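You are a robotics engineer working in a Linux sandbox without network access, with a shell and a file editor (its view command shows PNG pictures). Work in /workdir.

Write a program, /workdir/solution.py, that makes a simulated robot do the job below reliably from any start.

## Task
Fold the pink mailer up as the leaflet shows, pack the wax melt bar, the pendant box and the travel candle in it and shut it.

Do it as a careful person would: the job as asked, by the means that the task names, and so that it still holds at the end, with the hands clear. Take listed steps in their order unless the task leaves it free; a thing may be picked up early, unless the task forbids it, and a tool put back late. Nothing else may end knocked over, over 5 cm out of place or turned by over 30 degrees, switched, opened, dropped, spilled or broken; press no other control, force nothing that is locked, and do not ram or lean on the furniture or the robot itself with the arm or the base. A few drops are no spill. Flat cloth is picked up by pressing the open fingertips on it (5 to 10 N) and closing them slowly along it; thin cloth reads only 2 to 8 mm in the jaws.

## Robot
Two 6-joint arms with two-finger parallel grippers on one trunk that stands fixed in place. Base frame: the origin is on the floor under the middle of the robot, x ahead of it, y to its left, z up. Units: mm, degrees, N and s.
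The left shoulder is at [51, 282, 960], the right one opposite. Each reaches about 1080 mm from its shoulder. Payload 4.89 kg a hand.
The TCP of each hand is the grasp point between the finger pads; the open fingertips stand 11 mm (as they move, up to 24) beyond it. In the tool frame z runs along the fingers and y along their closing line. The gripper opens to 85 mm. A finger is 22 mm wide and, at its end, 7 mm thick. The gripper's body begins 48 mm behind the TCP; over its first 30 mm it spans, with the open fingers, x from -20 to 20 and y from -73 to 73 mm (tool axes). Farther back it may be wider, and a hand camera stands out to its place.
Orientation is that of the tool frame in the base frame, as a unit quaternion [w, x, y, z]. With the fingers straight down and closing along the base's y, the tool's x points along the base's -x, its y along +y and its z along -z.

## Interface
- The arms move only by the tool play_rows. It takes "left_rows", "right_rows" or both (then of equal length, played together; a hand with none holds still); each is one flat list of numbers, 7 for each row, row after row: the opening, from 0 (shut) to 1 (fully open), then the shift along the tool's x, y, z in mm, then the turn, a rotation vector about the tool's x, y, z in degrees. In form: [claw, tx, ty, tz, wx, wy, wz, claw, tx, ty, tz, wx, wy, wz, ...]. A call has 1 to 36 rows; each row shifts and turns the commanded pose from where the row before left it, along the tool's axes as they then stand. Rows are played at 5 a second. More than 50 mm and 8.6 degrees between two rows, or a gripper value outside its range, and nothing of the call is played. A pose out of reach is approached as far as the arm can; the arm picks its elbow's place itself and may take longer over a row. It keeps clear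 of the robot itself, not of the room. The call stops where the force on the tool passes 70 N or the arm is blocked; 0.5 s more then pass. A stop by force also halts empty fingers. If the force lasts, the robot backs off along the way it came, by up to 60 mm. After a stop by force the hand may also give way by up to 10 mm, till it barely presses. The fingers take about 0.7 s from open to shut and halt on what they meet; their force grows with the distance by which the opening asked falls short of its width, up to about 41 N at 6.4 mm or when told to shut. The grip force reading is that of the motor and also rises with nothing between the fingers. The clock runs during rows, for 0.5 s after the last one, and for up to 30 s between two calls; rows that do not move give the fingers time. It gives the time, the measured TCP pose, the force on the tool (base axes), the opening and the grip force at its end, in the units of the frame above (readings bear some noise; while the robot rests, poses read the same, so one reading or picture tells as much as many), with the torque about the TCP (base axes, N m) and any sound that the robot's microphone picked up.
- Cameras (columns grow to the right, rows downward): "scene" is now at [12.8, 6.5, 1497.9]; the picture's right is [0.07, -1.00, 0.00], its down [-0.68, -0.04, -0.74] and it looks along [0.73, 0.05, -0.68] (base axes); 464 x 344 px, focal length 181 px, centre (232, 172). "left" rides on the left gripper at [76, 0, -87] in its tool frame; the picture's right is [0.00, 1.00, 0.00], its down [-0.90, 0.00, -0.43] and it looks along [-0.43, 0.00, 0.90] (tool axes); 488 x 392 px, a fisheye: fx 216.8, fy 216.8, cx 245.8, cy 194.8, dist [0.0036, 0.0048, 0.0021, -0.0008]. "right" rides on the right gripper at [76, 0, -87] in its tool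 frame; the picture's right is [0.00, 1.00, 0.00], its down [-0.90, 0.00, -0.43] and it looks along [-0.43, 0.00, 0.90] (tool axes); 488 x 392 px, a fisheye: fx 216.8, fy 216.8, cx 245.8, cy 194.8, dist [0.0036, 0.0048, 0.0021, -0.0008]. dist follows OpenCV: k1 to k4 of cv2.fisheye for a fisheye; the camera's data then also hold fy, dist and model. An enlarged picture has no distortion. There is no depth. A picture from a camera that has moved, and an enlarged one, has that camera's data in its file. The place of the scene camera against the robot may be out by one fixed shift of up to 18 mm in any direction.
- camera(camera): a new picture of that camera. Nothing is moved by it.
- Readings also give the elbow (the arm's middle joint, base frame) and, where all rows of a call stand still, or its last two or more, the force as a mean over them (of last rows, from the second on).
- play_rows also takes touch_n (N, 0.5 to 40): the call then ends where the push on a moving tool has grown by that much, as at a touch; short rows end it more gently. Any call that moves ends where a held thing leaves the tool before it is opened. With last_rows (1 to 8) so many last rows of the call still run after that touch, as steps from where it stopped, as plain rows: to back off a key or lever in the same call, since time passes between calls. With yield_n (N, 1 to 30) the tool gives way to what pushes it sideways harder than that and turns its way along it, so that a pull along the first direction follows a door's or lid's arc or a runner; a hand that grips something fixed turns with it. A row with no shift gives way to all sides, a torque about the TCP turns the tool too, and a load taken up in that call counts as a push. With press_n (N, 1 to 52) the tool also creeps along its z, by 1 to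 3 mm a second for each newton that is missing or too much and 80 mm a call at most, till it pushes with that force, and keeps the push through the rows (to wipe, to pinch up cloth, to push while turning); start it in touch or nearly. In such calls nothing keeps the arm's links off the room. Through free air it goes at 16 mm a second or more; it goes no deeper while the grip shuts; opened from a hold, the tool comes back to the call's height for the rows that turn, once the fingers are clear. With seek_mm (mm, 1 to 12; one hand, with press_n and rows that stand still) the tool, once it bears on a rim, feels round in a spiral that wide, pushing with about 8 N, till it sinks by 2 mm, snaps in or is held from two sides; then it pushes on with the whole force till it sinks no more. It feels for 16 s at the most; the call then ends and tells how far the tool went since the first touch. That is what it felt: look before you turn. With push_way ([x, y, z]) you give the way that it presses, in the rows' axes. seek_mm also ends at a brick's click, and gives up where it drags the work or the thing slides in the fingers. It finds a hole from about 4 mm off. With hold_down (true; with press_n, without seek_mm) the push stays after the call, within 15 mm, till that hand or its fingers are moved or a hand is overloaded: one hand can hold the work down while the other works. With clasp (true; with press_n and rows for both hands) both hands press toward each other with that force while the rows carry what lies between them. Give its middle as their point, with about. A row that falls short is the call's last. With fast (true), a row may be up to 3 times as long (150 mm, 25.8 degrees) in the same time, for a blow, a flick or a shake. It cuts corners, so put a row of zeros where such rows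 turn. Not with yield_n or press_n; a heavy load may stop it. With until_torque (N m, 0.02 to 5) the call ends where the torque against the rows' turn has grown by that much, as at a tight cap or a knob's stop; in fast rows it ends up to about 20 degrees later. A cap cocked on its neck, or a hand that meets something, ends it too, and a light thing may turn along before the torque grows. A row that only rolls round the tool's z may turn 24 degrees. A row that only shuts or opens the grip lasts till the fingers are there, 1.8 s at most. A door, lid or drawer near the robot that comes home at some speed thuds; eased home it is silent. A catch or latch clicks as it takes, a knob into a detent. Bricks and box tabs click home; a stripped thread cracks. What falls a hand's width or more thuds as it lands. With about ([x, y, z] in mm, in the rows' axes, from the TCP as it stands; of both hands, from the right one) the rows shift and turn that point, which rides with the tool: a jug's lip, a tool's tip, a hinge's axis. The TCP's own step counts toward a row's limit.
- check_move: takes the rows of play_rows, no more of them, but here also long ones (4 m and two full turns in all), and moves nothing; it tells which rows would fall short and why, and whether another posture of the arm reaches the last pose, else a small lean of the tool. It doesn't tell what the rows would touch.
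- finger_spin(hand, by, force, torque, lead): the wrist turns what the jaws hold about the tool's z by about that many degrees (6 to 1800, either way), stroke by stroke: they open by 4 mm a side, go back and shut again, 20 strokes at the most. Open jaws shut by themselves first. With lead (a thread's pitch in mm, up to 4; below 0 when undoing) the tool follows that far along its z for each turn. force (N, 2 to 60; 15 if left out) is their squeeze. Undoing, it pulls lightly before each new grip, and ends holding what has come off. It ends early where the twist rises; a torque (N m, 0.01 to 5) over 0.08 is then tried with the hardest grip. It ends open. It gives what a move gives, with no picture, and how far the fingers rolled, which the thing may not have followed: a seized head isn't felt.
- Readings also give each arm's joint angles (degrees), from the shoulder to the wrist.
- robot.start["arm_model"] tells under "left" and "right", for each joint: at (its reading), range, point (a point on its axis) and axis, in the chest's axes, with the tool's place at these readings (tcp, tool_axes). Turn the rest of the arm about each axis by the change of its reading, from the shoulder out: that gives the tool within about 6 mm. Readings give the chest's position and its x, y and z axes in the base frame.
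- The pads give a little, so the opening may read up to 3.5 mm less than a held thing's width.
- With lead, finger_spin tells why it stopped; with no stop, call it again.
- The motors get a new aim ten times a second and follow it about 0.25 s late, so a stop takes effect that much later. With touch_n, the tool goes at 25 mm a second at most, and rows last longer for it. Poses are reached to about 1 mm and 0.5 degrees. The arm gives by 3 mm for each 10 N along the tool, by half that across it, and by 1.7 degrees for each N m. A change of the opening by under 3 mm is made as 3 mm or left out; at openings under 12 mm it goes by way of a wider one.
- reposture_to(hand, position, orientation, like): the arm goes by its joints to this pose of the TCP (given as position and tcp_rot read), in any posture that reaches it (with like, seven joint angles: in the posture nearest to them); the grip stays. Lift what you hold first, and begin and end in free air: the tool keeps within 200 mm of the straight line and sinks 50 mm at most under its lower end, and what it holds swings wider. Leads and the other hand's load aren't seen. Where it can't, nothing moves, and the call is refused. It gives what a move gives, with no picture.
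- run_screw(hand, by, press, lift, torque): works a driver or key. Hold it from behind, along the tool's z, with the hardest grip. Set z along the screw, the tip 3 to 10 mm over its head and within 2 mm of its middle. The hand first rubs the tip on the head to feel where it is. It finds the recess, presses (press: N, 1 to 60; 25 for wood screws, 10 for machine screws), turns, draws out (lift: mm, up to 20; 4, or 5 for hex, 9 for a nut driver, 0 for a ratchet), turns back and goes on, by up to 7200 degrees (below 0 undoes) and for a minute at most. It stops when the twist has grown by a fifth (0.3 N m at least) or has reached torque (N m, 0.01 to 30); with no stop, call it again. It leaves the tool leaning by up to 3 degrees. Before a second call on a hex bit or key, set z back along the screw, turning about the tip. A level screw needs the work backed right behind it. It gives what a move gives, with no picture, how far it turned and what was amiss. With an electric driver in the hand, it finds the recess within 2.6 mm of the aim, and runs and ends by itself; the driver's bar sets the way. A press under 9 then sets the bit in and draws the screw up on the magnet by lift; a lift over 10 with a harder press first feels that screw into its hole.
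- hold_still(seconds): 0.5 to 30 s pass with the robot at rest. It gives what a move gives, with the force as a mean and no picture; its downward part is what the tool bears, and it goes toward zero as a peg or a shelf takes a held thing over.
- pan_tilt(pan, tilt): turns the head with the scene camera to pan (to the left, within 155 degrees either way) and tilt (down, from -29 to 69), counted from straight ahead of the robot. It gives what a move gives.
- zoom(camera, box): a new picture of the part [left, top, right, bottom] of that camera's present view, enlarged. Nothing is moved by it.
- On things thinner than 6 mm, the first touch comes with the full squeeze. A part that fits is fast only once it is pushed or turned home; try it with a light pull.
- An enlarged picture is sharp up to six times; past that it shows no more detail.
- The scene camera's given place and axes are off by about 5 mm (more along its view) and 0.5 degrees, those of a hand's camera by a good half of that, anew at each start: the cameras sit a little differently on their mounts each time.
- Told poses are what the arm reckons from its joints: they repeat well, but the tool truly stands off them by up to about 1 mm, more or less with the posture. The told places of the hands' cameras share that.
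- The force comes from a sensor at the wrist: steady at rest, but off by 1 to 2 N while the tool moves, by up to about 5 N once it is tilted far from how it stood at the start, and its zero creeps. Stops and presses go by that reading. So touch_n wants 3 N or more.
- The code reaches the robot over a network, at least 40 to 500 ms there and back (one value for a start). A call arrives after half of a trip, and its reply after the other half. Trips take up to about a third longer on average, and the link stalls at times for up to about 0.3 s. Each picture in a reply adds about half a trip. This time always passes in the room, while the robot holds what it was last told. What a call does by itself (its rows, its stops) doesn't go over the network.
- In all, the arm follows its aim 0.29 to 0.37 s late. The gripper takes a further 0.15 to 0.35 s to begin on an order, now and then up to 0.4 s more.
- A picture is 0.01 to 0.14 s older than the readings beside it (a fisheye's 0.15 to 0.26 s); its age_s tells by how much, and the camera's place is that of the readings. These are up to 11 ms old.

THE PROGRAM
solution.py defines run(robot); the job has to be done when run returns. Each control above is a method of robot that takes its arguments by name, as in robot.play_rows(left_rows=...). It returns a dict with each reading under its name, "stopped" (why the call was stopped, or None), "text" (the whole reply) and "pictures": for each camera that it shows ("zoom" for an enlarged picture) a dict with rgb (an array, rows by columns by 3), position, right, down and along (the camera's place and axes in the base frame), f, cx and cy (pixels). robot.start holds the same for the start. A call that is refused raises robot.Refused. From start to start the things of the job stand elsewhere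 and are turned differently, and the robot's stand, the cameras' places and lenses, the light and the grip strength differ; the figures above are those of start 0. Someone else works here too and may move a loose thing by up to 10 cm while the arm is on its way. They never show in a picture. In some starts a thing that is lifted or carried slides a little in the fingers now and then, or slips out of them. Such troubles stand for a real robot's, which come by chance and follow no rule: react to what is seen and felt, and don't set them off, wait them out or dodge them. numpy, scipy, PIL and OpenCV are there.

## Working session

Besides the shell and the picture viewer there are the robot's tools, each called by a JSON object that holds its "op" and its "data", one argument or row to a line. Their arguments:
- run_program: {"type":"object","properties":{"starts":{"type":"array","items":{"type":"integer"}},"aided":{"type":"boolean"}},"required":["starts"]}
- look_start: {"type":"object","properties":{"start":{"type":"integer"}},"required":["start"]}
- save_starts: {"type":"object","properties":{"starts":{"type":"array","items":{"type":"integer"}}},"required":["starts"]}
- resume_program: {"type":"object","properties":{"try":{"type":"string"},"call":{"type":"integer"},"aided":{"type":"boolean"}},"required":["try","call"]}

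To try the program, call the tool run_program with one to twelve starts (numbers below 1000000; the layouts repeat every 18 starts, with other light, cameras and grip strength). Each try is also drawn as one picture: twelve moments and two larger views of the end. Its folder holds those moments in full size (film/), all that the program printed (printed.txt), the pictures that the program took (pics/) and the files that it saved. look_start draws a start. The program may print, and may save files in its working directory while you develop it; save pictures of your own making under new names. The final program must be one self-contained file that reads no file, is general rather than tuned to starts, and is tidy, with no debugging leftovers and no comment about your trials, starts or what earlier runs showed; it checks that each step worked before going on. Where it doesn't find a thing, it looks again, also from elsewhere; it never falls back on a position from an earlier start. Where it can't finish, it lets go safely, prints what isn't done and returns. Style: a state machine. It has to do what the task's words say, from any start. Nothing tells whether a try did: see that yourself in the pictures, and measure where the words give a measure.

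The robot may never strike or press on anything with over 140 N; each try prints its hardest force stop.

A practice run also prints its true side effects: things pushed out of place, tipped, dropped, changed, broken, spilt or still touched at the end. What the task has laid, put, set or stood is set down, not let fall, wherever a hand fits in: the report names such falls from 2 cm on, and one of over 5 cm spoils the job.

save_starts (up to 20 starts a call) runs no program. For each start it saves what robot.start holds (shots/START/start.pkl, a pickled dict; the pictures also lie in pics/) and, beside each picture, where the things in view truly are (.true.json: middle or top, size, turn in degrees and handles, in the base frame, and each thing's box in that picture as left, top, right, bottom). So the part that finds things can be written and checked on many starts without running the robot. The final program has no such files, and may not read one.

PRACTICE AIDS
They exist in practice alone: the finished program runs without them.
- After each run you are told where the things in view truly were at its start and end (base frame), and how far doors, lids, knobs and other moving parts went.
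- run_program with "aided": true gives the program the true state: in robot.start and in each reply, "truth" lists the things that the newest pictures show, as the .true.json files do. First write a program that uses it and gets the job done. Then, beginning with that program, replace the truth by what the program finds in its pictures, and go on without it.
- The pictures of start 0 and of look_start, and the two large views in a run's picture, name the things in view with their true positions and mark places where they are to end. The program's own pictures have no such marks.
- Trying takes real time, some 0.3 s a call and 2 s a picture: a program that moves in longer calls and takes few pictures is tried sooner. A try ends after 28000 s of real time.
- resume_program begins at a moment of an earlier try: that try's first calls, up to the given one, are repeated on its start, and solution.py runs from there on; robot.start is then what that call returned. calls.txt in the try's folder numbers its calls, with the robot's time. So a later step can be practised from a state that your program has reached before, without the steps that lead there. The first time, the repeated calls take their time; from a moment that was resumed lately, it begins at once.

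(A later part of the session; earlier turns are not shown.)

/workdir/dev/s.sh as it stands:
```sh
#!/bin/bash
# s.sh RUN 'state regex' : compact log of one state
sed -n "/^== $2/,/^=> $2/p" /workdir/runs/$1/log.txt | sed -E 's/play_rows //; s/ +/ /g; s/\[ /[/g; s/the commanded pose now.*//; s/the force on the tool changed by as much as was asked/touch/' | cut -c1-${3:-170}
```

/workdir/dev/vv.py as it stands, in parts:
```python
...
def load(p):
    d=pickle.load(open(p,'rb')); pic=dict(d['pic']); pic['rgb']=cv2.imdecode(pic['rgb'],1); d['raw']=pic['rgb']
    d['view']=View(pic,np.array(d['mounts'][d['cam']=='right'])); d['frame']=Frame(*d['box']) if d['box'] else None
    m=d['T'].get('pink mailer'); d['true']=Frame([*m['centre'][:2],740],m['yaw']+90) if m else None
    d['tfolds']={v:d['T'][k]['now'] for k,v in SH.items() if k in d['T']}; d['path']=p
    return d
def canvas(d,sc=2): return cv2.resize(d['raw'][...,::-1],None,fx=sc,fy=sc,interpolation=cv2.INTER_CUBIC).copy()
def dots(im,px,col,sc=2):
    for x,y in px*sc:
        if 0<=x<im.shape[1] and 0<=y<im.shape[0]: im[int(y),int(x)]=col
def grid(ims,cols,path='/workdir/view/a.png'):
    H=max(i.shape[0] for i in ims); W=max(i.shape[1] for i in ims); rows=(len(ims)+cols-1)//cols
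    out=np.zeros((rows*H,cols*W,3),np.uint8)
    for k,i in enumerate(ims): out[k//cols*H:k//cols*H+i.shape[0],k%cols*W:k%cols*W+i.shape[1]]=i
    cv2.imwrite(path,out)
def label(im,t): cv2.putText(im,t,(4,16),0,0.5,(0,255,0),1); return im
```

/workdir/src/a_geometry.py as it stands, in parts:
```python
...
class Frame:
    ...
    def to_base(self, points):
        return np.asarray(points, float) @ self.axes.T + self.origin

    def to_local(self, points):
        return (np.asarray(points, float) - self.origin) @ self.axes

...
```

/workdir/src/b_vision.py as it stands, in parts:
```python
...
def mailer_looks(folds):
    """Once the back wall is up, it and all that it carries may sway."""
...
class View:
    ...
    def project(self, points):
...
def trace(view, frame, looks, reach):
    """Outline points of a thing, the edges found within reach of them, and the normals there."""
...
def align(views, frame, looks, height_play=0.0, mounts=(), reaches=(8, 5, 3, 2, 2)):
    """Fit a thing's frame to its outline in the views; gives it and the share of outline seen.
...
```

View /workdir/view/a.png

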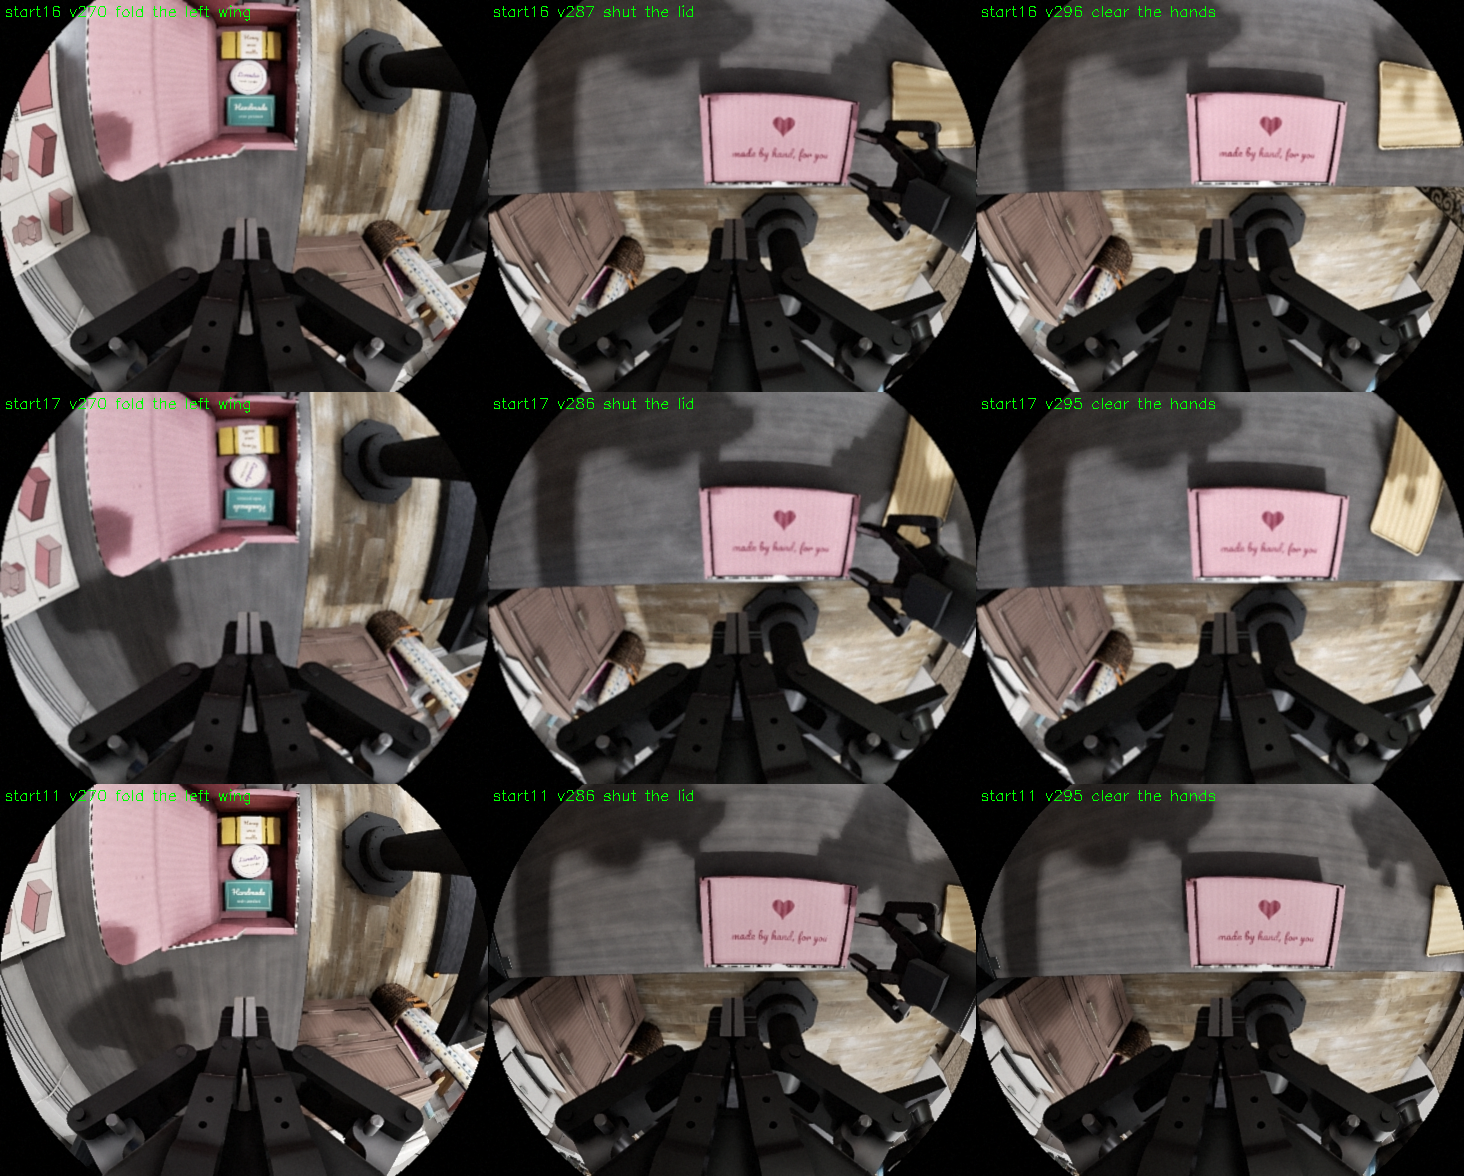

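```bash
cd /workdir; dev/s.sh 040_start16 'shut the lid' 260; dev/s.sh 040_start16 'clear the hands' 260; grep -c SHORT runs/040_*/log.txt; grep -B1 SHORT runs/040_start1[167]/log.txt | cut -c1-200 | head -40
```

```text
== shut the lid (after call 278)
 279 726s l 7r tips[80.1 -0.8 213.4] F[-1. -0.1 -0.1] gap 42.8 grip 0 | LFE=90? RFE=90 LBE=90? RBE=90 F=90 B=90 LO=90? RO=90 LT=89? RT=86 LI=90? RI=93 lid=-14 LW=95 RW=94 T=66
 280 734s l 36r tips[-20.5 0.5 103.4] F[-1.8 2.7 5.2] gap 42.8 grip 3 | LFE=90? RFE=90 LBE=90? RBE=90 F=90 B=90? LO=90? RO=90 LT=89 RT=86 LI=90? RI=93 lid=52 LW=95 RW=94 T=113
 281 736s l 27r tips[-26. 0.1 87.9] F[0.7 1. 1.7] gap 42.8 grip 3 | LFE=90? RFE=90 LBE=90? RBE=90 F=90 B=90? LO=90? RO=90 LT=89 RT=86 LI=90? RI=93 lid=66 LW=95 RW=94 T=108 stopped in row 9 (left hand): the held thing left the tool; the commanded pose is now th
 282 741s l 19r tips[-49.1 0.3 70.8] F[1.8 -0.7 7.5] gap 42.5 grip 2 | LFE=90? RFE=90 LBE=90? RBE=90 F=89 B=90? LO=90? RO=90 LT=89 RT=86 LI=90? RI=93 lid=91 LW=95 RW=94 T=88
 283 749s hold_still | LFE=90? RFE=90 LBE=90? RBE=90 F=89 B=90? LO=90? RO=90 LT=89 RT=86 LI=90? RI=93 lid=91 LW=95 RW=94 T=88
 284 751s l 7r tips[-52.9 -0.6 83.7] F[-0.4 -1. -0.4] gap 41.8 grip 0 | LFE=90? RFE=90 LBE=90? RBE=90 F=89 B=90? LO=90? RO=90 LT=89 RT=86 LI=90? RI=93 lid=91 LW=95 RW=94 T=88
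 285 753s l 8r tips[-52.3 0.5 190.3] F[-0.8 -0.1 -0.3] gap 41.8 grip 0 | LFE=90? RFE=90 LBE=90? RBE=90 F=89 B=91 LO=90? RO=90 LT=89 RT=86 LI=90? RI=93 lid=91 LW=95? RW=94 T=88
 286 757s l 25r tips[-20.9 53.8 209.4] F[-0.2 -0.3 -0.6] gap 0.0 grip 35 | LFE=90? RFE=90 LBE=90? RBE=90 F=89 B=91 LO=90? RO=90 LT=89 RT=86 LI=90? RI=93 lid=91 LW=95? RW=94 T=88 left hand out of reach, approached as far as the arm can: row 13 (row 13: joint 6 
 SHORT [-30.5 -52.6 -20.6]
 287 757s camera | LFE=90? RFE=90 LBE=90? RBE=90 F=89 B=91 LO=90? RO=90 LT=89 RT=86 LI=90? RI=93 lid=91 LW=95? RW=94 T=88
 align [698.4 167.7 740.2] -1.2 moved [1.2 -0.6 0. ] share 0.91
=> shut the lid: True 757s real 1527 LFE=90? RFE=90 LBE=90? RBE=90 F=89 B=91 LO=90? RO=90 LT=89 RT=86 LI=90? RI=93 lid=91 LW=95? RW=94 T=88 box [698. 169.] -1 z741 t0 err [0.4 -1.3 0.2] -0.2
== clear the hands (after call 287)
 288 759s r 5r tips[-15.7 -98.6 75.3] F[0.2 -0.2 -0.9] gap 50.0 grip 0 | LFE=90? RFE=90 LBE=90? RBE=90 F=89 B=91 LO=90? RO=90 LT=89 RT=86 LI=90? RI=93 lid=91 LW=95? RW=94 T=88 stopped in row 5 (right hand): the held thing left the tool; the commanded pose is n
 289 760s r 1r tips[-14.7 -98.6 81.7] F[0.5 -0.9 -0.7] gap 52.6 grip 0 | LFE=90? RFE=90 LBE=90? RBE=90 F=89 B=91 LO=90? RO=90 LT=89 RT=86 LI=90? RI=93 lid=91 LW=95? RW=94 T=88
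 290 764s r 14r tips[-10.5 -200.7 201.3] F[-0.1 0.4 -0.9] gap 0.0 grip 36 | LFE=90 RFE=90? LBE=90 RBE=90? F=89 B=91 LO=90 RO=90? LT=89 RT=86 LI=90 RI=93? lid=91 LW=95 RW=94? T=88
 291 765s r 1r tips[-9.5 -199.6 199.2] F[0.3 -0.4 -0.6] gap 0.0 grip 36 | LFE=90 RFE=90? LBE=90 RBE=90? F=89 B=91 LO=90 RO=90? LT=89 RT=86 LI=90 RI=93? lid=91 LW=95 RW=94? T=88
 292 769s hold_still | LFE=90 RFE=90? LBE=90 RBE=90? F=89 B=91 LO=90 RO=90? LT=89 RT=86 LI=90 RI=93? lid=91 LW=95 RW=94? T=88
 293 771s l 14r tips[-23.1 52.9 210.1] F[0. -0.2 -0.4] gap 0.0 grip 36 | LFE=90 RFE=90? LBE=90 RBE=90? F=89 B=91 LO=90 RO=90? LT=89 RT=86 LI=90 RI=93? lid=91 LW=95 RW=94? T=88 left hand out of reach, approached as far as the arm can: row 1 (row 1: joint 6 at i
 SHORT [-33.6 -53. -19.9]
 294 771s camera | LFE=90 RFE=90? LBE=90 RBE=90? F=89 B=91 LO=90 RO=90? LT=89 RT=86 LI=90 RI=93? lid=91 LW=95 RW=94? T=88
 align [698.1 167.3 740.2] -1.4 moved [-0.3 -0.4 0. ] share 0.98
 295 772s l 15r tips[-23. 53.2 210.2] F[-0.3 -0.4 -0.4] gap 0.0 grip 36 | LFE=90 RFE=90? LBE=90 RBE=90? F=89 B=91 LO=90 RO=90? LT=89 RT=86 LI=90 RI=93? lid=91 LW=95 RW=94? T=88 left hand out of reach, approached as far as the arm can: row 1 (row 1: joint 6 at 
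 SHORT [-26.9 -196.9 100.7]
 296 772s camera | LFE=90 RFE=90? LBE=90 RBE=90? F=89 B=91 LO=90 RO=90? LT=89 RT=86 LI=90 RI=93? lid=91 LW=95 RW=94? T=88
=> clear the hands: True 772s real 1541 LFE=90 RFE=90? LBE=90 RBE=90? F=89 B=91 LO=90 RO=90? LT=89 RT=86 LI=90 RI=93? lid=91 LW=95 RW=94? T=88 box [698. 169.] -1 z741 t0 err [0.1 -1.7 0.2] -0.4
runs/040_start10/log.txt:0
runs/040_start11/log.txt:6
runs/040_start13/log.txt:0
runs/040_start16/log.txt:6
runs/040_start17/log.txt:9
runs/040_start5/log.txt:2
runs/040_start11/log.txt-  120 393s play_rows r 5r tips[ -0.3 -91.4  87.1] F[ 0.1  0.  -0.5] gap 25.3 grip 0  | LFE=90 RFE=90 LBE=93 RBE=90 F=88 B=87? RO=90 RT=78 RI=101 lid=-12
runs/040_start11/log.txt:   SHORT [-0.4 -1.7 -5.2]
--
runs/040_start11/log.txt-  143 467s play_rows l 1r tips[-4.9 85.8 21.7] F[1.1 0.  0.1] gap 25.3 grip 0  | LFE=90 RFE=90 LBE=90 RBE=90 F=90 B=89? LO=90 RO=90 LT=77 RT=85 LI=102 RI=94 lid=-12?
runs/040_start11/log.txt:   SHORT [-1.3 -3.8  6.1]
runs/040_start11/log.txt-  144 470s play_rows l 5r tips[ 0.3 94.1 84.5] F[ 0.8 -0.1  0.2] gap 25.3 grip 0  | LFE=90 RFE=90 LBE=90 RBE=90? F=90 B=89? LO=90 RO=90 LT=78 RT=85 LI=101 RI=94 lid=-12?
runs/040_start11/log.txt:   SHORT [ 0.6  4.  -7.8]
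--
runs/040_start11/log.txt-  285 847s play_rows l 25r tips[-21.4  53.1 210.3] F[ 0.3 -0.8 -0.6] gap 0.0 grip 25  | LFE=90? RFE=90 LBE=90? RBE=90 F=89 B=91 LO=90? RO=90 LT=81 RT=85 LI=98? RI=94 lid=91 LW
runs/040_start11/log.txt:   SHORT [-31.9 -53.1 -19.7]
--
runs/040_start11/log.txt-  292 862s play_rows l 14r tips[-22.4  53.4 210.1] F[ 0.   0.  -0.8] gap 0.0 grip 24  | LFE=90 RFE=90? LBE=90 RBE=90? F=89 B=91 LO=90 RO=90? LT=81 RT=85 LI=98 RI=94? lid=91 LW
runs/040_start11/log.txt:   SHORT [-33.1 -52.6 -19.9]
--
runs/040_start11/log.txt-  294 864s play_rows l 15r tips[-22.3  51.9 210.1] F[-0.2 -0.6 -1. ] gap 0.0 grip 24  | LFE=90 RFE=90? LBE=90 RBE=90? F=89 B=91 LO=90 RO=90? LT=81 RT=85 LI=98 RI=94? lid=91 LW
runs/040_start11/log.txt:   SHORT [ -25.8 -198.4  100.6]
--
runs/040_start16/log.txt-  120 355s play_rows r 5r tips[  0.1 -89.8  88.3] F[ 0.1 -0.6 -0.7] gap 25.2 grip 0  | LFE=91 RFE=90 LBE=94 RBE=90 F=89 B=86? RO=90 RT=79 RI=101 lid=-12
runs/040_start16/log.txt:   SHORT [ 0.  -0.2 -4. ]
--
runs/040_start16/log.txt-  123 360s play_rows r 3r tips[  0.1 -91.1 100.7] F[ 0.5  0.1 -0.3] gap 0.0 grip 34  | LFE=91 RFE=90 LBE=94 RBE=90 F=89 B=86? RO=90 RT=86 RI=93 lid=-12
runs/040_start16/log.txt:   SHORT [ 0.2 -1.5 -5.3]
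--
runs/040_start16/log.txt-  144 423s play_rows l 5r tips[-0.2 89.5 88.3] F[0.1 0.1 0.1] gap 25.9 grip 0  | LFE=90 RFE=90 LBE=90 RBE=90? F=89 B=89? LO=90 RO=90 LT=78 RT=86 LI=101 RI=93 lid=-12?
runs/040_start16/log.txt:   SHORT [-0.2 -0.2 -4. ]
--
runs/040_start16/log.txt-  286 757s play_rows l 25r tips[-20.9  53.8 209.4] F[-0.2 -0.3 -0.6] gap 0.0 grip 35  | LFE=90? RFE=90 LBE=90? RBE=90 F=89 B=91 LO=90? RO=90 LT=89 RT=86 LI=90? RI=93 lid=91 LW
runs/040_start16/log.txt:   SHORT [-30.5 -52.6 -20.6]
--
runs/040_start16/log.txt-  293 771s play_rows l 14r tips[-23.1  52.9 210.1] F[ 0.  -0.2 -0.4] gap 0.0 grip 36  | LFE=90 RFE=90? LBE=90 RBE=90? F=89 B=91 LO=90 RO=90? LT=89 RT=86 LI=90 RI=93? lid=91 LW
runs/040_start16/log.txt:   SHORT [-33.6 -53.  -19.9]
--
runs/040_start16/log.txt-  295 772s play_rows l 15r tips[-23.   53.2 210.2] F[-0.3 -0.4 -0.4] gap 0.0 grip 36  | LFE=90 RFE=90? LBE=90 RBE=90? F=89 B=91 LO=90 RO=90? LT=89 RT=86 LI=90 RI=93? lid=91 LW
runs/040_start16/log.txt:   SHORT [ -26.9 -196.9  100.7]
--
runs/040_start17/log.txt-  38 72s play_rows r 14r tips[-143.7   -8.2   76.1] F[0.1 0.9 1. ] gap 51.1 grip 0  |  right hand out of reach, approached as far as the arm can: row 12 (row 12: the arm would
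runs/040_start17/log.txt:   SHORT [-35.6  -7.   61.5]
--
runs/040_start17/log.txt-  52 134s play_rows l 11r tips[ 89.8 157.4  85.1] F[-3.4 -5.6  1.8] gap 0.0 grip 24  | LBE=-41 RBE=-41? B=94 lid=-13 left hand out of reach, approached as far as the arm can: 
runs/040_start17/log.txt:   SHORT [ 112.1  -38.7 -125.4]
```

```bash
cd /workdir; sed -n '/^== fold the back wall/,/^=> fold the front wall/p' runs/040_start17/log.txt | sed -E 's/play_rows //; s/ +/ /g; s/\[ /[/g' | cut -c1-330; echo; sed -n '/^== fold the back wall/,/^=> fold the back wall/p' runs/040_start16/log.txt | sed -E 's/play_rows //; s/ +/ /g; s/\[ /[/g' | cut -c1-200; ls runs/040_start17 | head -30; grep -n "^38\|^52\|^ *38 \|^ *52 " runs/040_start17/calls.txt | cut -c1-300
```

```text
== fold the back wall (after call 36)
 37 68s l 12r tips[239.9 127.6 40.4] F[-2.7 -3.3 3.1] gap 0.0 grip 25 | 
 38 72s r 14r tips[-143.7 -8.2 76.1] F[0.1 0.9 1. ] gap 51.1 grip 0 | right hand out of reach, approached as far as the arm can: row 12 (row 12: the arm would meet the other arm; short by 10.0 mm and 1.0 degrees)
 SHORT [-35.6 -7. 61.5]
 39 80s r 36r tips[-120.6 -4.2 25.9] F[-0.5 1.1 1.5] gap 51.1 grip 0 | 
 40 85s r 23r tips[-107.9 -0.7 -3.3] F[-1.2 1. 2.5] gap 51.1 grip 0 | F=-3
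 41 87s l 5r tips[238.8 58.3 39.9] F[-2.9 -2.6 2.8] gap 0.0 grip 25 | F=-3
 42 90s r 10r tips[-107.3 0.3 16. ] F[-0.2 0.8 0.7] gap 51.1 grip 0 | 
 43 92s r 11r tips[-26.9 -1. 39.4] F[-1. 1. 1.2] gap 51.1 grip 0 | 
 44 95s r 10r tips[-26.6 -0.6 14.6] F[-0.1 0.5 5.5] gap 51.1 grip 0 | B=5 lid=3
 45 97s r 5r tips[-25.9 -0.2 10. ] F[1.3 -0.8 23.2] gap 52.1 grip 1 press_n=25 | B=13 lid=9
 46 106s l 36r tips[75.9 57.7 187.9] F[-2.8 -5.3 1.4] gap 0.0 grip 25 | B=80 lid=9
 47 114s l 36r tips[5.6 8.6 35.9] F[7.2 -2.9 9.8] gap 0.0 grip 24 | LBE=-23 RBE=-23 B=145 lid=-8
 48 116s l 9r tips[-1.2 8.9 23.9] F[1. -6.6 21.4] gap 0.0 grip 24 | LBE=-69 RBE=-69 B=159 lid=-29
 49 124s hold_still | LBE=-73 RBE=-73 B=160 lid=-30
 50 128s l 20r tips[42. 47.2 57. ] F[-2.6 -6.2 2.3] gap 0.0 grip 25 | LBE=-41 RBE=-41 B=109 lid=-13
 51 132s l 9r tips[82.3 45.3 60. ] F[-3.7 -5.5 1.4] gap 0.0 grip 25 | LBE=-41 RBE=-41 B=94 lid=-13
 52 134s l 11r tips[89.8 157.4 85.1] F[-3.4 -5.6 1.8] gap 0.0 grip 24 | LBE=-41 RBE=-41? B=94 lid=-13 left hand out of reach, approached as far as the arm can: row 4 (row 4: joint 3 at its end (1 is at the shoulder); short by 19.0 mm and 0.0 degrees)
 SHORT [112.1 -38.7 -125.4]
 53 135s r 5r tips[-29. -0.8 18.6] F[-0.7 1.2 1.2] gap 51.1 grip 0 | LBE=-41 RBE=-41? B=94 lid=-13
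 SHORT [-1.8 -0.7 -8.3]
 54 137s r 4r tips[-147. -15.9 49.4] F[-0.2 0.9 0.8] gap 51.1 grip 0 | LBE=-41 RBE=-41? B=94 lid=-13 right hand out of reach, approached as far as the arm can: row 4 (row 4: the arm would meet the other arm; short by 31.0 mm and 0.0 degrees)
 SHORT [30.3 2.9 -7.6]
 55 141s l 18r tips[10.4 104.9 229.9] F[0.2 -0.1 -0.6] gap 0.0 grip 25 | LBE=-41 RBE=-41? B=94 lid=-13
 56 141s camera | LBE=-41 RBE=-41? B=94 lid=-13
 align [660.4 268.9 740.4] 0.4 moved [-11.4 1.1 0. ] share 0.94
 fold back 94 score 0.07
=> fold the back wall: True 141s real 234 LBE=-41 RBE=-41? B=94 lid=-13 box [661. 268.] 2 z741 t0 err [-0.6 0.9 0.4] -1.6
== fold the front wall (after call 56)
 57 145s l 12r tips[-10.3 199.9 199.2] F[-0.2 -1.7 0.8] gap 0.0 grip 25 | LBE=-41? RBE=-41? B=94 lid=-13
 58 148s r 14r tips[-155.4 -78.6 2. ] F[-1. 2.1 3.4] gap 34.4 grip 0 | LBE=-41 RBE=-41? B=94? lid=-13?
 59 150s r 6r tips[-90.9 -48.7 1.5] F[-1.7 1.7 3.3] gap 34.4 grip 0 | LBE=-41? RBE=-41 B=94 lid=-13?
 60 152s r 1r tips[-90. -48. 1.2] F[-1.2 1.1 3.4] gap 2.8 grip 29 | LBE=-41? RBE=-41 B=93 lid=-13?
 61 159s r 32r tips[-54.8 -46.3 41.2] F[-1.2 1.2 1.6] gap 3.1 grip 29 | LBE=-41? RBE=-41 F=88 B=89 lid=-13
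 62 161s r 15r tips[-54.7 -46.9 39.1] F[-0.7 1. 1.7] gap 3.1 grip 29 touch_n=4 | LBE=-41? RBE=-41 F=89 B=89 lid=-13 stopped in row 8 (right hand): the force on the tool changed by as much as was asked; the commanded pose now lies on the row's line, as far along as the tool got
 63 164s r 10r tips[-99.1 -48.1 40.2] F[0.7 0.2 1.1] gap 3.1 grip 29 | LBE=-41? RBE=-41 F=89 B=89 lid=-13
 64 167s l 14r tips[10.1 105.4 229.9] F[0.4 0.3 -0.7] gap 0.0 grip 25 | LBE=-41? RBE=-41 F=89 B=89 lid=-13
 65 167s camera | LBE=-41? RBE=-41 F=89 B=89 lid=-13
 align [615.8 269.7 740.4] -0.0 moved [0.4 1.2 0. ] share 0.79
=> fold the front wall: True 167s real 286 LBE=-41? RBE=-41 F=89 B=89 lid=-13 box [615. 267.] 1 z744 t1 err [0.9 2.7 0.4] -1.0

== fold the back wall (after call 36)
 37 70s l 12r tips[239.8 128. 39.7] F[-0.4 1.5 -2.4] gap 0.0 grip 35 | 
 38 73s r 14r tips[-108. 0.2 15. ] F[-0.9 -1.2 -1.6] gap 51.5 grip 0 | 
 39 76s r 12r tips[-107.4 -0. -2. ] F[0.8 -0.8 0.8] gap 51.5 grip 0 | F=-3
 40 78s l 5r tips[239.5 58.7 39.4] F[-0.8 1.2 -1.5] gap 0.0 grip 35 | F=-3
 41 81s r 9r tips[-107.9 0.1 15.1] F[-0.3 -0.6 -0.8] gap 51.5 grip 0 | 
 42 84s r 11r tips[-27.3 0.1 39.2] F[-0.1 -1.5 -0.5] gap 51.5 grip 0 | 
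 43 86s r 9r tips[-26.4 0.1 14.9] F[1.8 -0.1 5.1] gap 51.5 grip 0 | B=6 lid=4
 44 89s r 5r tips[-26.1 -0.4 10.9] F[-1.5 -5.3 26. ] gap 43.2 grip 7 press_n=25 | B=13 lid=9
 45 98s l 36r tips[76.6 57.7 188. ] F[-1.1 0.6 -3. ] gap 0.0 grip 35 | B=80 lid=9
 46 106s l 36r tips[6.9 10.1 35.3] F[7.6 -1.4 7.8] gap 0.0 grip 34 | LBE=-23 RBE=-23 B=146 lid=-8
 47 108s l 9r tips[0.3 10.5 23.7] F[4.2 -1.2 18.9] gap 0.0 grip 34 | LBE=-70 RBE=-70 B=159 lid=-28
 48 116s hold_still | LBE=-74 RBE=-74 B=160 lid=-30
 49 121s l 20r tips[41.3 47. 56.2] F[-0.9 -0.7 -2.9] gap 0.0 grip 36 | LBE=-41 RBE=-41 B=112 lid=-13
 50 123s l 9r tips[82. 46.4 58.5] F[-2.2 -0.7 -2.7] gap 0.0 grip 36 | LBE=-41 RBE=-41 B=94 lid=-13
 51 126s l 11r tips[-11.2 199.3 199.1] F[-0.3 0.6 -1.8] gap 0.0 grip 35 | LBE=-41 RBE=-41 B=94 lid=-13
 52 128s r 5r tips[-29.2 -0.4 16.7] F[0. 0.4 -1.2] gap 51.1 grip 0 | LBE=-41 RBE=-41 B=94 lid=-13 stopped in row 5 (right hand): the held thing left the tool; the commanded pose is now the measured on
 53 129s r 1r tips[-26.8 -0.1 27.3] F[-0.1 -0.4 -0.7] gap 51.1 grip 0 | LBE=-41 RBE=-41 B=94 lid=-13
 54 131s r 4r tips[-176.4 -19.9 57.4] F[0.1 -0.3 -1. ] gap 51.1 grip 0 | LBE=-41 RBE=-41? B=94? lid=-13
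 55 135s l 14r tips[10.8 106.4 230. ] F[0. 0.5 -0.6] gap 0.0 grip 36 | LBE=-41 RBE=-41? B=94 lid=-13
 56 135s camera | LBE=-41 RBE=-41? B=94 lid=-13
 align [666.3 256.4 740.2] -2.2 moved [-2.8 1.5 0. ] share 0.98
 fold back 94 score 0.11
=> fold the back wall: True 135s real 245 LBE=-41 RBE=-41? B=94 lid=-13 box [666. 257.] -2 z741 t0 err [0.4 -0.5 0.2] -0.2
calls.txt
film
film.png
log.txt
pics
printed.txt
s000.pkl
s002.pkl
s004.pkl
s013.pkl
s027.pkl
s036.pkl
s056.pkl
s065.pkl
s074.pkl
s083.pkl
s089.pkl
s098.pkl
s107.pkl
s115.pkl
s125.pkl
s131.pkl
s139.pkl
s149.pkl
s158.pkl
s171.pkl
s182.pkl
s190.pkl
s203.pkl
s214.pkl
38:38 71.6 s play_rows
52:52 133.5 s play_rows
```

```bash
cd /workdir; cat dev/kin.py | head -80; cat dev/dry.py
```

```text
import numpy as np,pickle
from scipy.spatial.transform import Rotation as Rot
from scipy.optimize import least_squares
S=pickle.load(open('/workdir/shots/0/start.pkl','rb')); M=S['arm_model']; IDX=[0,1,3,4,5,6]
def fk(h,q,pts=False):
    m=M[h]; R=np.eye(3); t=np.zeros(3); P=[]
    for k,i in enumerate(IDX):
        a=np.array(m['axis'][i]); a/=np.linalg.norm(a); c=np.array(m['point'][i])
        P.append(R@c+t+[0,0,960])
        Ri=Rot.from_rotvec(a*np.radians(q[k]-m['at'][i])).as_matrix()
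        t=t+R@(c-Ri@c); R=R@Ri
    p=R@np.array(m['tcp'])+t+[0,0,960]; Rt=R@np.array(m['tool_axes']).T
    return (p,Rt,P) if pts else (p,Rt)
def ik(h,p,R,q0=None):
    m=M[h]; lo=[m['range'][i][0] for i in IDX]; hi=[m['range'][i][1] for i in IDX]
    if q0 is None: q0=[m['at'][i] for i in IDX]
    def f(q):
        a,B=fk(h,q); return np.r_[a-p,200*Rot.from_matrix(B@R.T).as_rotvec()]
    r=least_squares(f,np.clip(q0,np.array(lo)+.01,np.array(hi)-.01),bounds=(lo,hi),max_nfev=60); return r.x,np.linalg.norm(r.fun)
"""kinematic dry run: reach, joint jumps, extents, clearance against the model"""
import sys,json; sys.path.insert(0,'/workdir/dev')
import kin, geo, pickle
exec(open('/workdir/src/main.txt').read())
np.set_printoptions(precision=0,suppress=True,linewidth=200)
K=int(sys.argv[1]); CLEAR=len(sys.argv)>2
T={}
for n in('scene','left','right'):
    for t in json.load(open(f'/workdir/shots/{K}/pics/000_{n}.true.json'))['things']: T[t['name']]=t
MAP={'front':'F','back':'B','lid':'lid','tuck':'T'}
for s,S in((1,'L'),(-1,'R')):
    for a,b in(('front ear','FE'),('back ear','BE'),('wing','W'),('outer','O'),('top','T'),('inner','I')): MAP[a,s]=S+b
class Mock:
    class Refused(Exception): pass
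    def __init__(s):
        s.start=pickle.load(open(f'/workdir/shots/{K}/start.pkl','rb')); s.t=0; s.n=0; s.pics=0
        s.p={h:(np.array(s.start[h+'_position']),geo.q2R(s.start[h+'_tcp_rot']),1.) for h in('left','right')}
        s.q={h:np.array(s.start[h+'_joint angles'])[kin.IDX] for h in('left','right')}; s.ext=[0,0]; s.state=''; s.log={}
    def reply(s,stop=None):
        r={'text':'heard: click','stopped':stop,'pictures':{'left':None,'right':None}}
        for h,(p,R,g) in s.p.items(): r.update({h+'_position':p,h+'_tcp_rot':geo.R2q(R),h+'_finger_gap':max(3,g*85),h+'_contact_force':[0,0,0],h+'_grip_force':30})
        return r
    def note(s,k,v,t):
        if v>s.log.get(k,(-1e9,))[0]: s.log[k]=(v,t)
    def play_rows(s,**kw):
        h='left' if 'left_rows' in kw else 'right'; rows=np.reshape(kw[h+'_rows'],(-1,7)); s.n+=1; s.t+=.8+.2*len(rows); assert len(rows)<=36
        for i,r in enumerate(rows):
            assert np.linalg.norm(r[1:4])<=50 and np.linalg.norm(r[4:])<=8.6 and 0<=r[0]<=1,r
            p,R,g=s.p[h]; p=p+R@r[1:4]; R=R@turn(r[4:],1); s.p[h]=(p,R,r[0]); q,e=kin.ik(h,p,R,s.q[h]); jump=np.abs(q-s.q[h]).max(); s.q[h]=q
            if e>1: s.note(h+' short',e,f'call {s.n} {p} {q}')
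            if jump>16: s.note(h+' jump',jump,f'call {s.n} {p} {q}')
            if abs(q[2])<22: s.note(h+' straight',-abs(q[2]),f'call {s.n} {p}')
            P=np.array(kin.fk(h,q,True)[2]); s.ext=[min(s.ext[0],P[3:,1].min()),max(s.ext[1],P[3:,1].max())]
            if CLEAR and job.box is not None and np.linalg.norm(r[1:4])>9:
                B=geo.Box(*job.box.origin[:2],job.box.yaw); o=s.p['right' if h=='left' else 'left']
                for w in geo.clear(B,{MAP[k]:v for k,v in job.folds.items()},s.p[h],6,600-B.o[0],o).split():
                    n,d=w.split('='); 
                    if float(d)<(25 if 'hand' in n else 6): s.note(h+' '+n.split(':')[0],-float(d),f'{n} call {s.n} row {i+1}/{len(rows)} {B.inv(p+R[:,2]*tip_reach(r[0]))}')
            if 'touch_n' in kw and 'draw' in s.state and (p+R[:,2]*tip_reach(r[0]))[2]<743: return s.reply('as was asked')
            if 'touch_n' in kw and 'front wall' in s.state and i==3: return s.reply('as was asked')
            if 'touch_n' in kw and 'lay' in s.state and abs(r[3])<2 and i==8: return s.reply('as was asked')
        return s.reply()
    def hold_still(s,seconds): s.t+=seconds; return s.reply()
    def camera(s,camera): s.pics+=1; s.t+=.5; return s.reply()
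    def check_move(s,**kw):
        p,R,g=s.p['right']; q=s.q['right']
        for r in np.reshape(kw['right_rows'],(-1,7)):
            p=p+R@r[1:4]; R=R@turn(r[4:],1); q,e=kin.ik('right',p,R,q)
            if e>1: return {'text':'short'}
        return {'text':'ok'}
View=lambda *a:None
align=lambda v,f,*a,**k:(f,1)
def spot_blank(s,*a):
    if s.box is None: t=T['pink mailer']; s.box=Frame([*t['centre'][:2],740],t['yaw']+90)
    return True
Job.spot_blank=spot_blank; Job.stands=lambda *a:True
find_table_edge=lambda v,b:(Frame([600,200,740],0),1)
Arm.holds=lambda *a:True
def spot(v,it,region):
    s=job
    if region[2]<10: return region[0]
    if region[1]<50: return s.box.shifted(4,it.end*(CANDLE_BAY+it.width/2 if 'push' in m.state else 16),3)
    return Frame([*T[it.name]['centre'][:2],744],T[it.name]['yaw'])
m=Mock(); job=Job(m)
for st in STATES:
    m.state=st.name; m.log={}; ok=st.action(job,*st.arguments)
    if m.log or not ok or CLEAR: print(st.name,ok,round(m.t),*(f'\n     {k} {v[0]:.1f} {v[1]}' for k,v in m.log.items()))
    if 'take' in st.name: print('  lean',round(job.lean,1),round(np.degrees(np.arccos(-job.right.aim.axes[2,2]))))
print('layout',K,'time',m.t,'calls',m.n,'pics',m.pics,'wrist y',np.array(m.ext))
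```

```bash
cd /workdir; cat > /tmp/e4.py <<'E'
exec(open('/workdir/dev/vv.py').read())
ims=[]
for r,ks in [('040_start11',[98,125,203,261])]:
    ps=sorted(glob.glob(f'/workdir/runs/{r}/v*.pkl'))
    print([int(p[-7:-4]) for p in ps])
    for k in ks:
        p=min(ps,key=lambda p:abs(int(p[-7:-4])-k))
        d=load(p); im=canvas(d,2); v=d['view']; looks=mailer_looks(d['folds'])
        f,sh=align([v],d['frame'],looks)
        pts,edges,normals,n=trace(v,d['true'],looks,3)
        dots(im,v.project(d['true'].to_base(pts)),(0,0,255)); dots(im,edges,(0,255,0))
        ims.append(label(im[:500],f"{p[-8:-4]} {d['state']} err {d['true'].to_local(f.origin)} {sh:.2f} tilt {d['T']['pink mailer']['tilt']}"))
grid(ims,2)
E
python3 /tmp/e4.py
```

```text
[2, 4, 6, 13, 15, 17, 19, 22, 24, 26, 29, 36, 56, 65, 74, 83, 98, 107, 125, 149, 152, 160, 163, 174, 182, 190, 192, 195, 206, 214, 222, 224, 227, 238, 246, 255, 270, 286, 293, 295]
```

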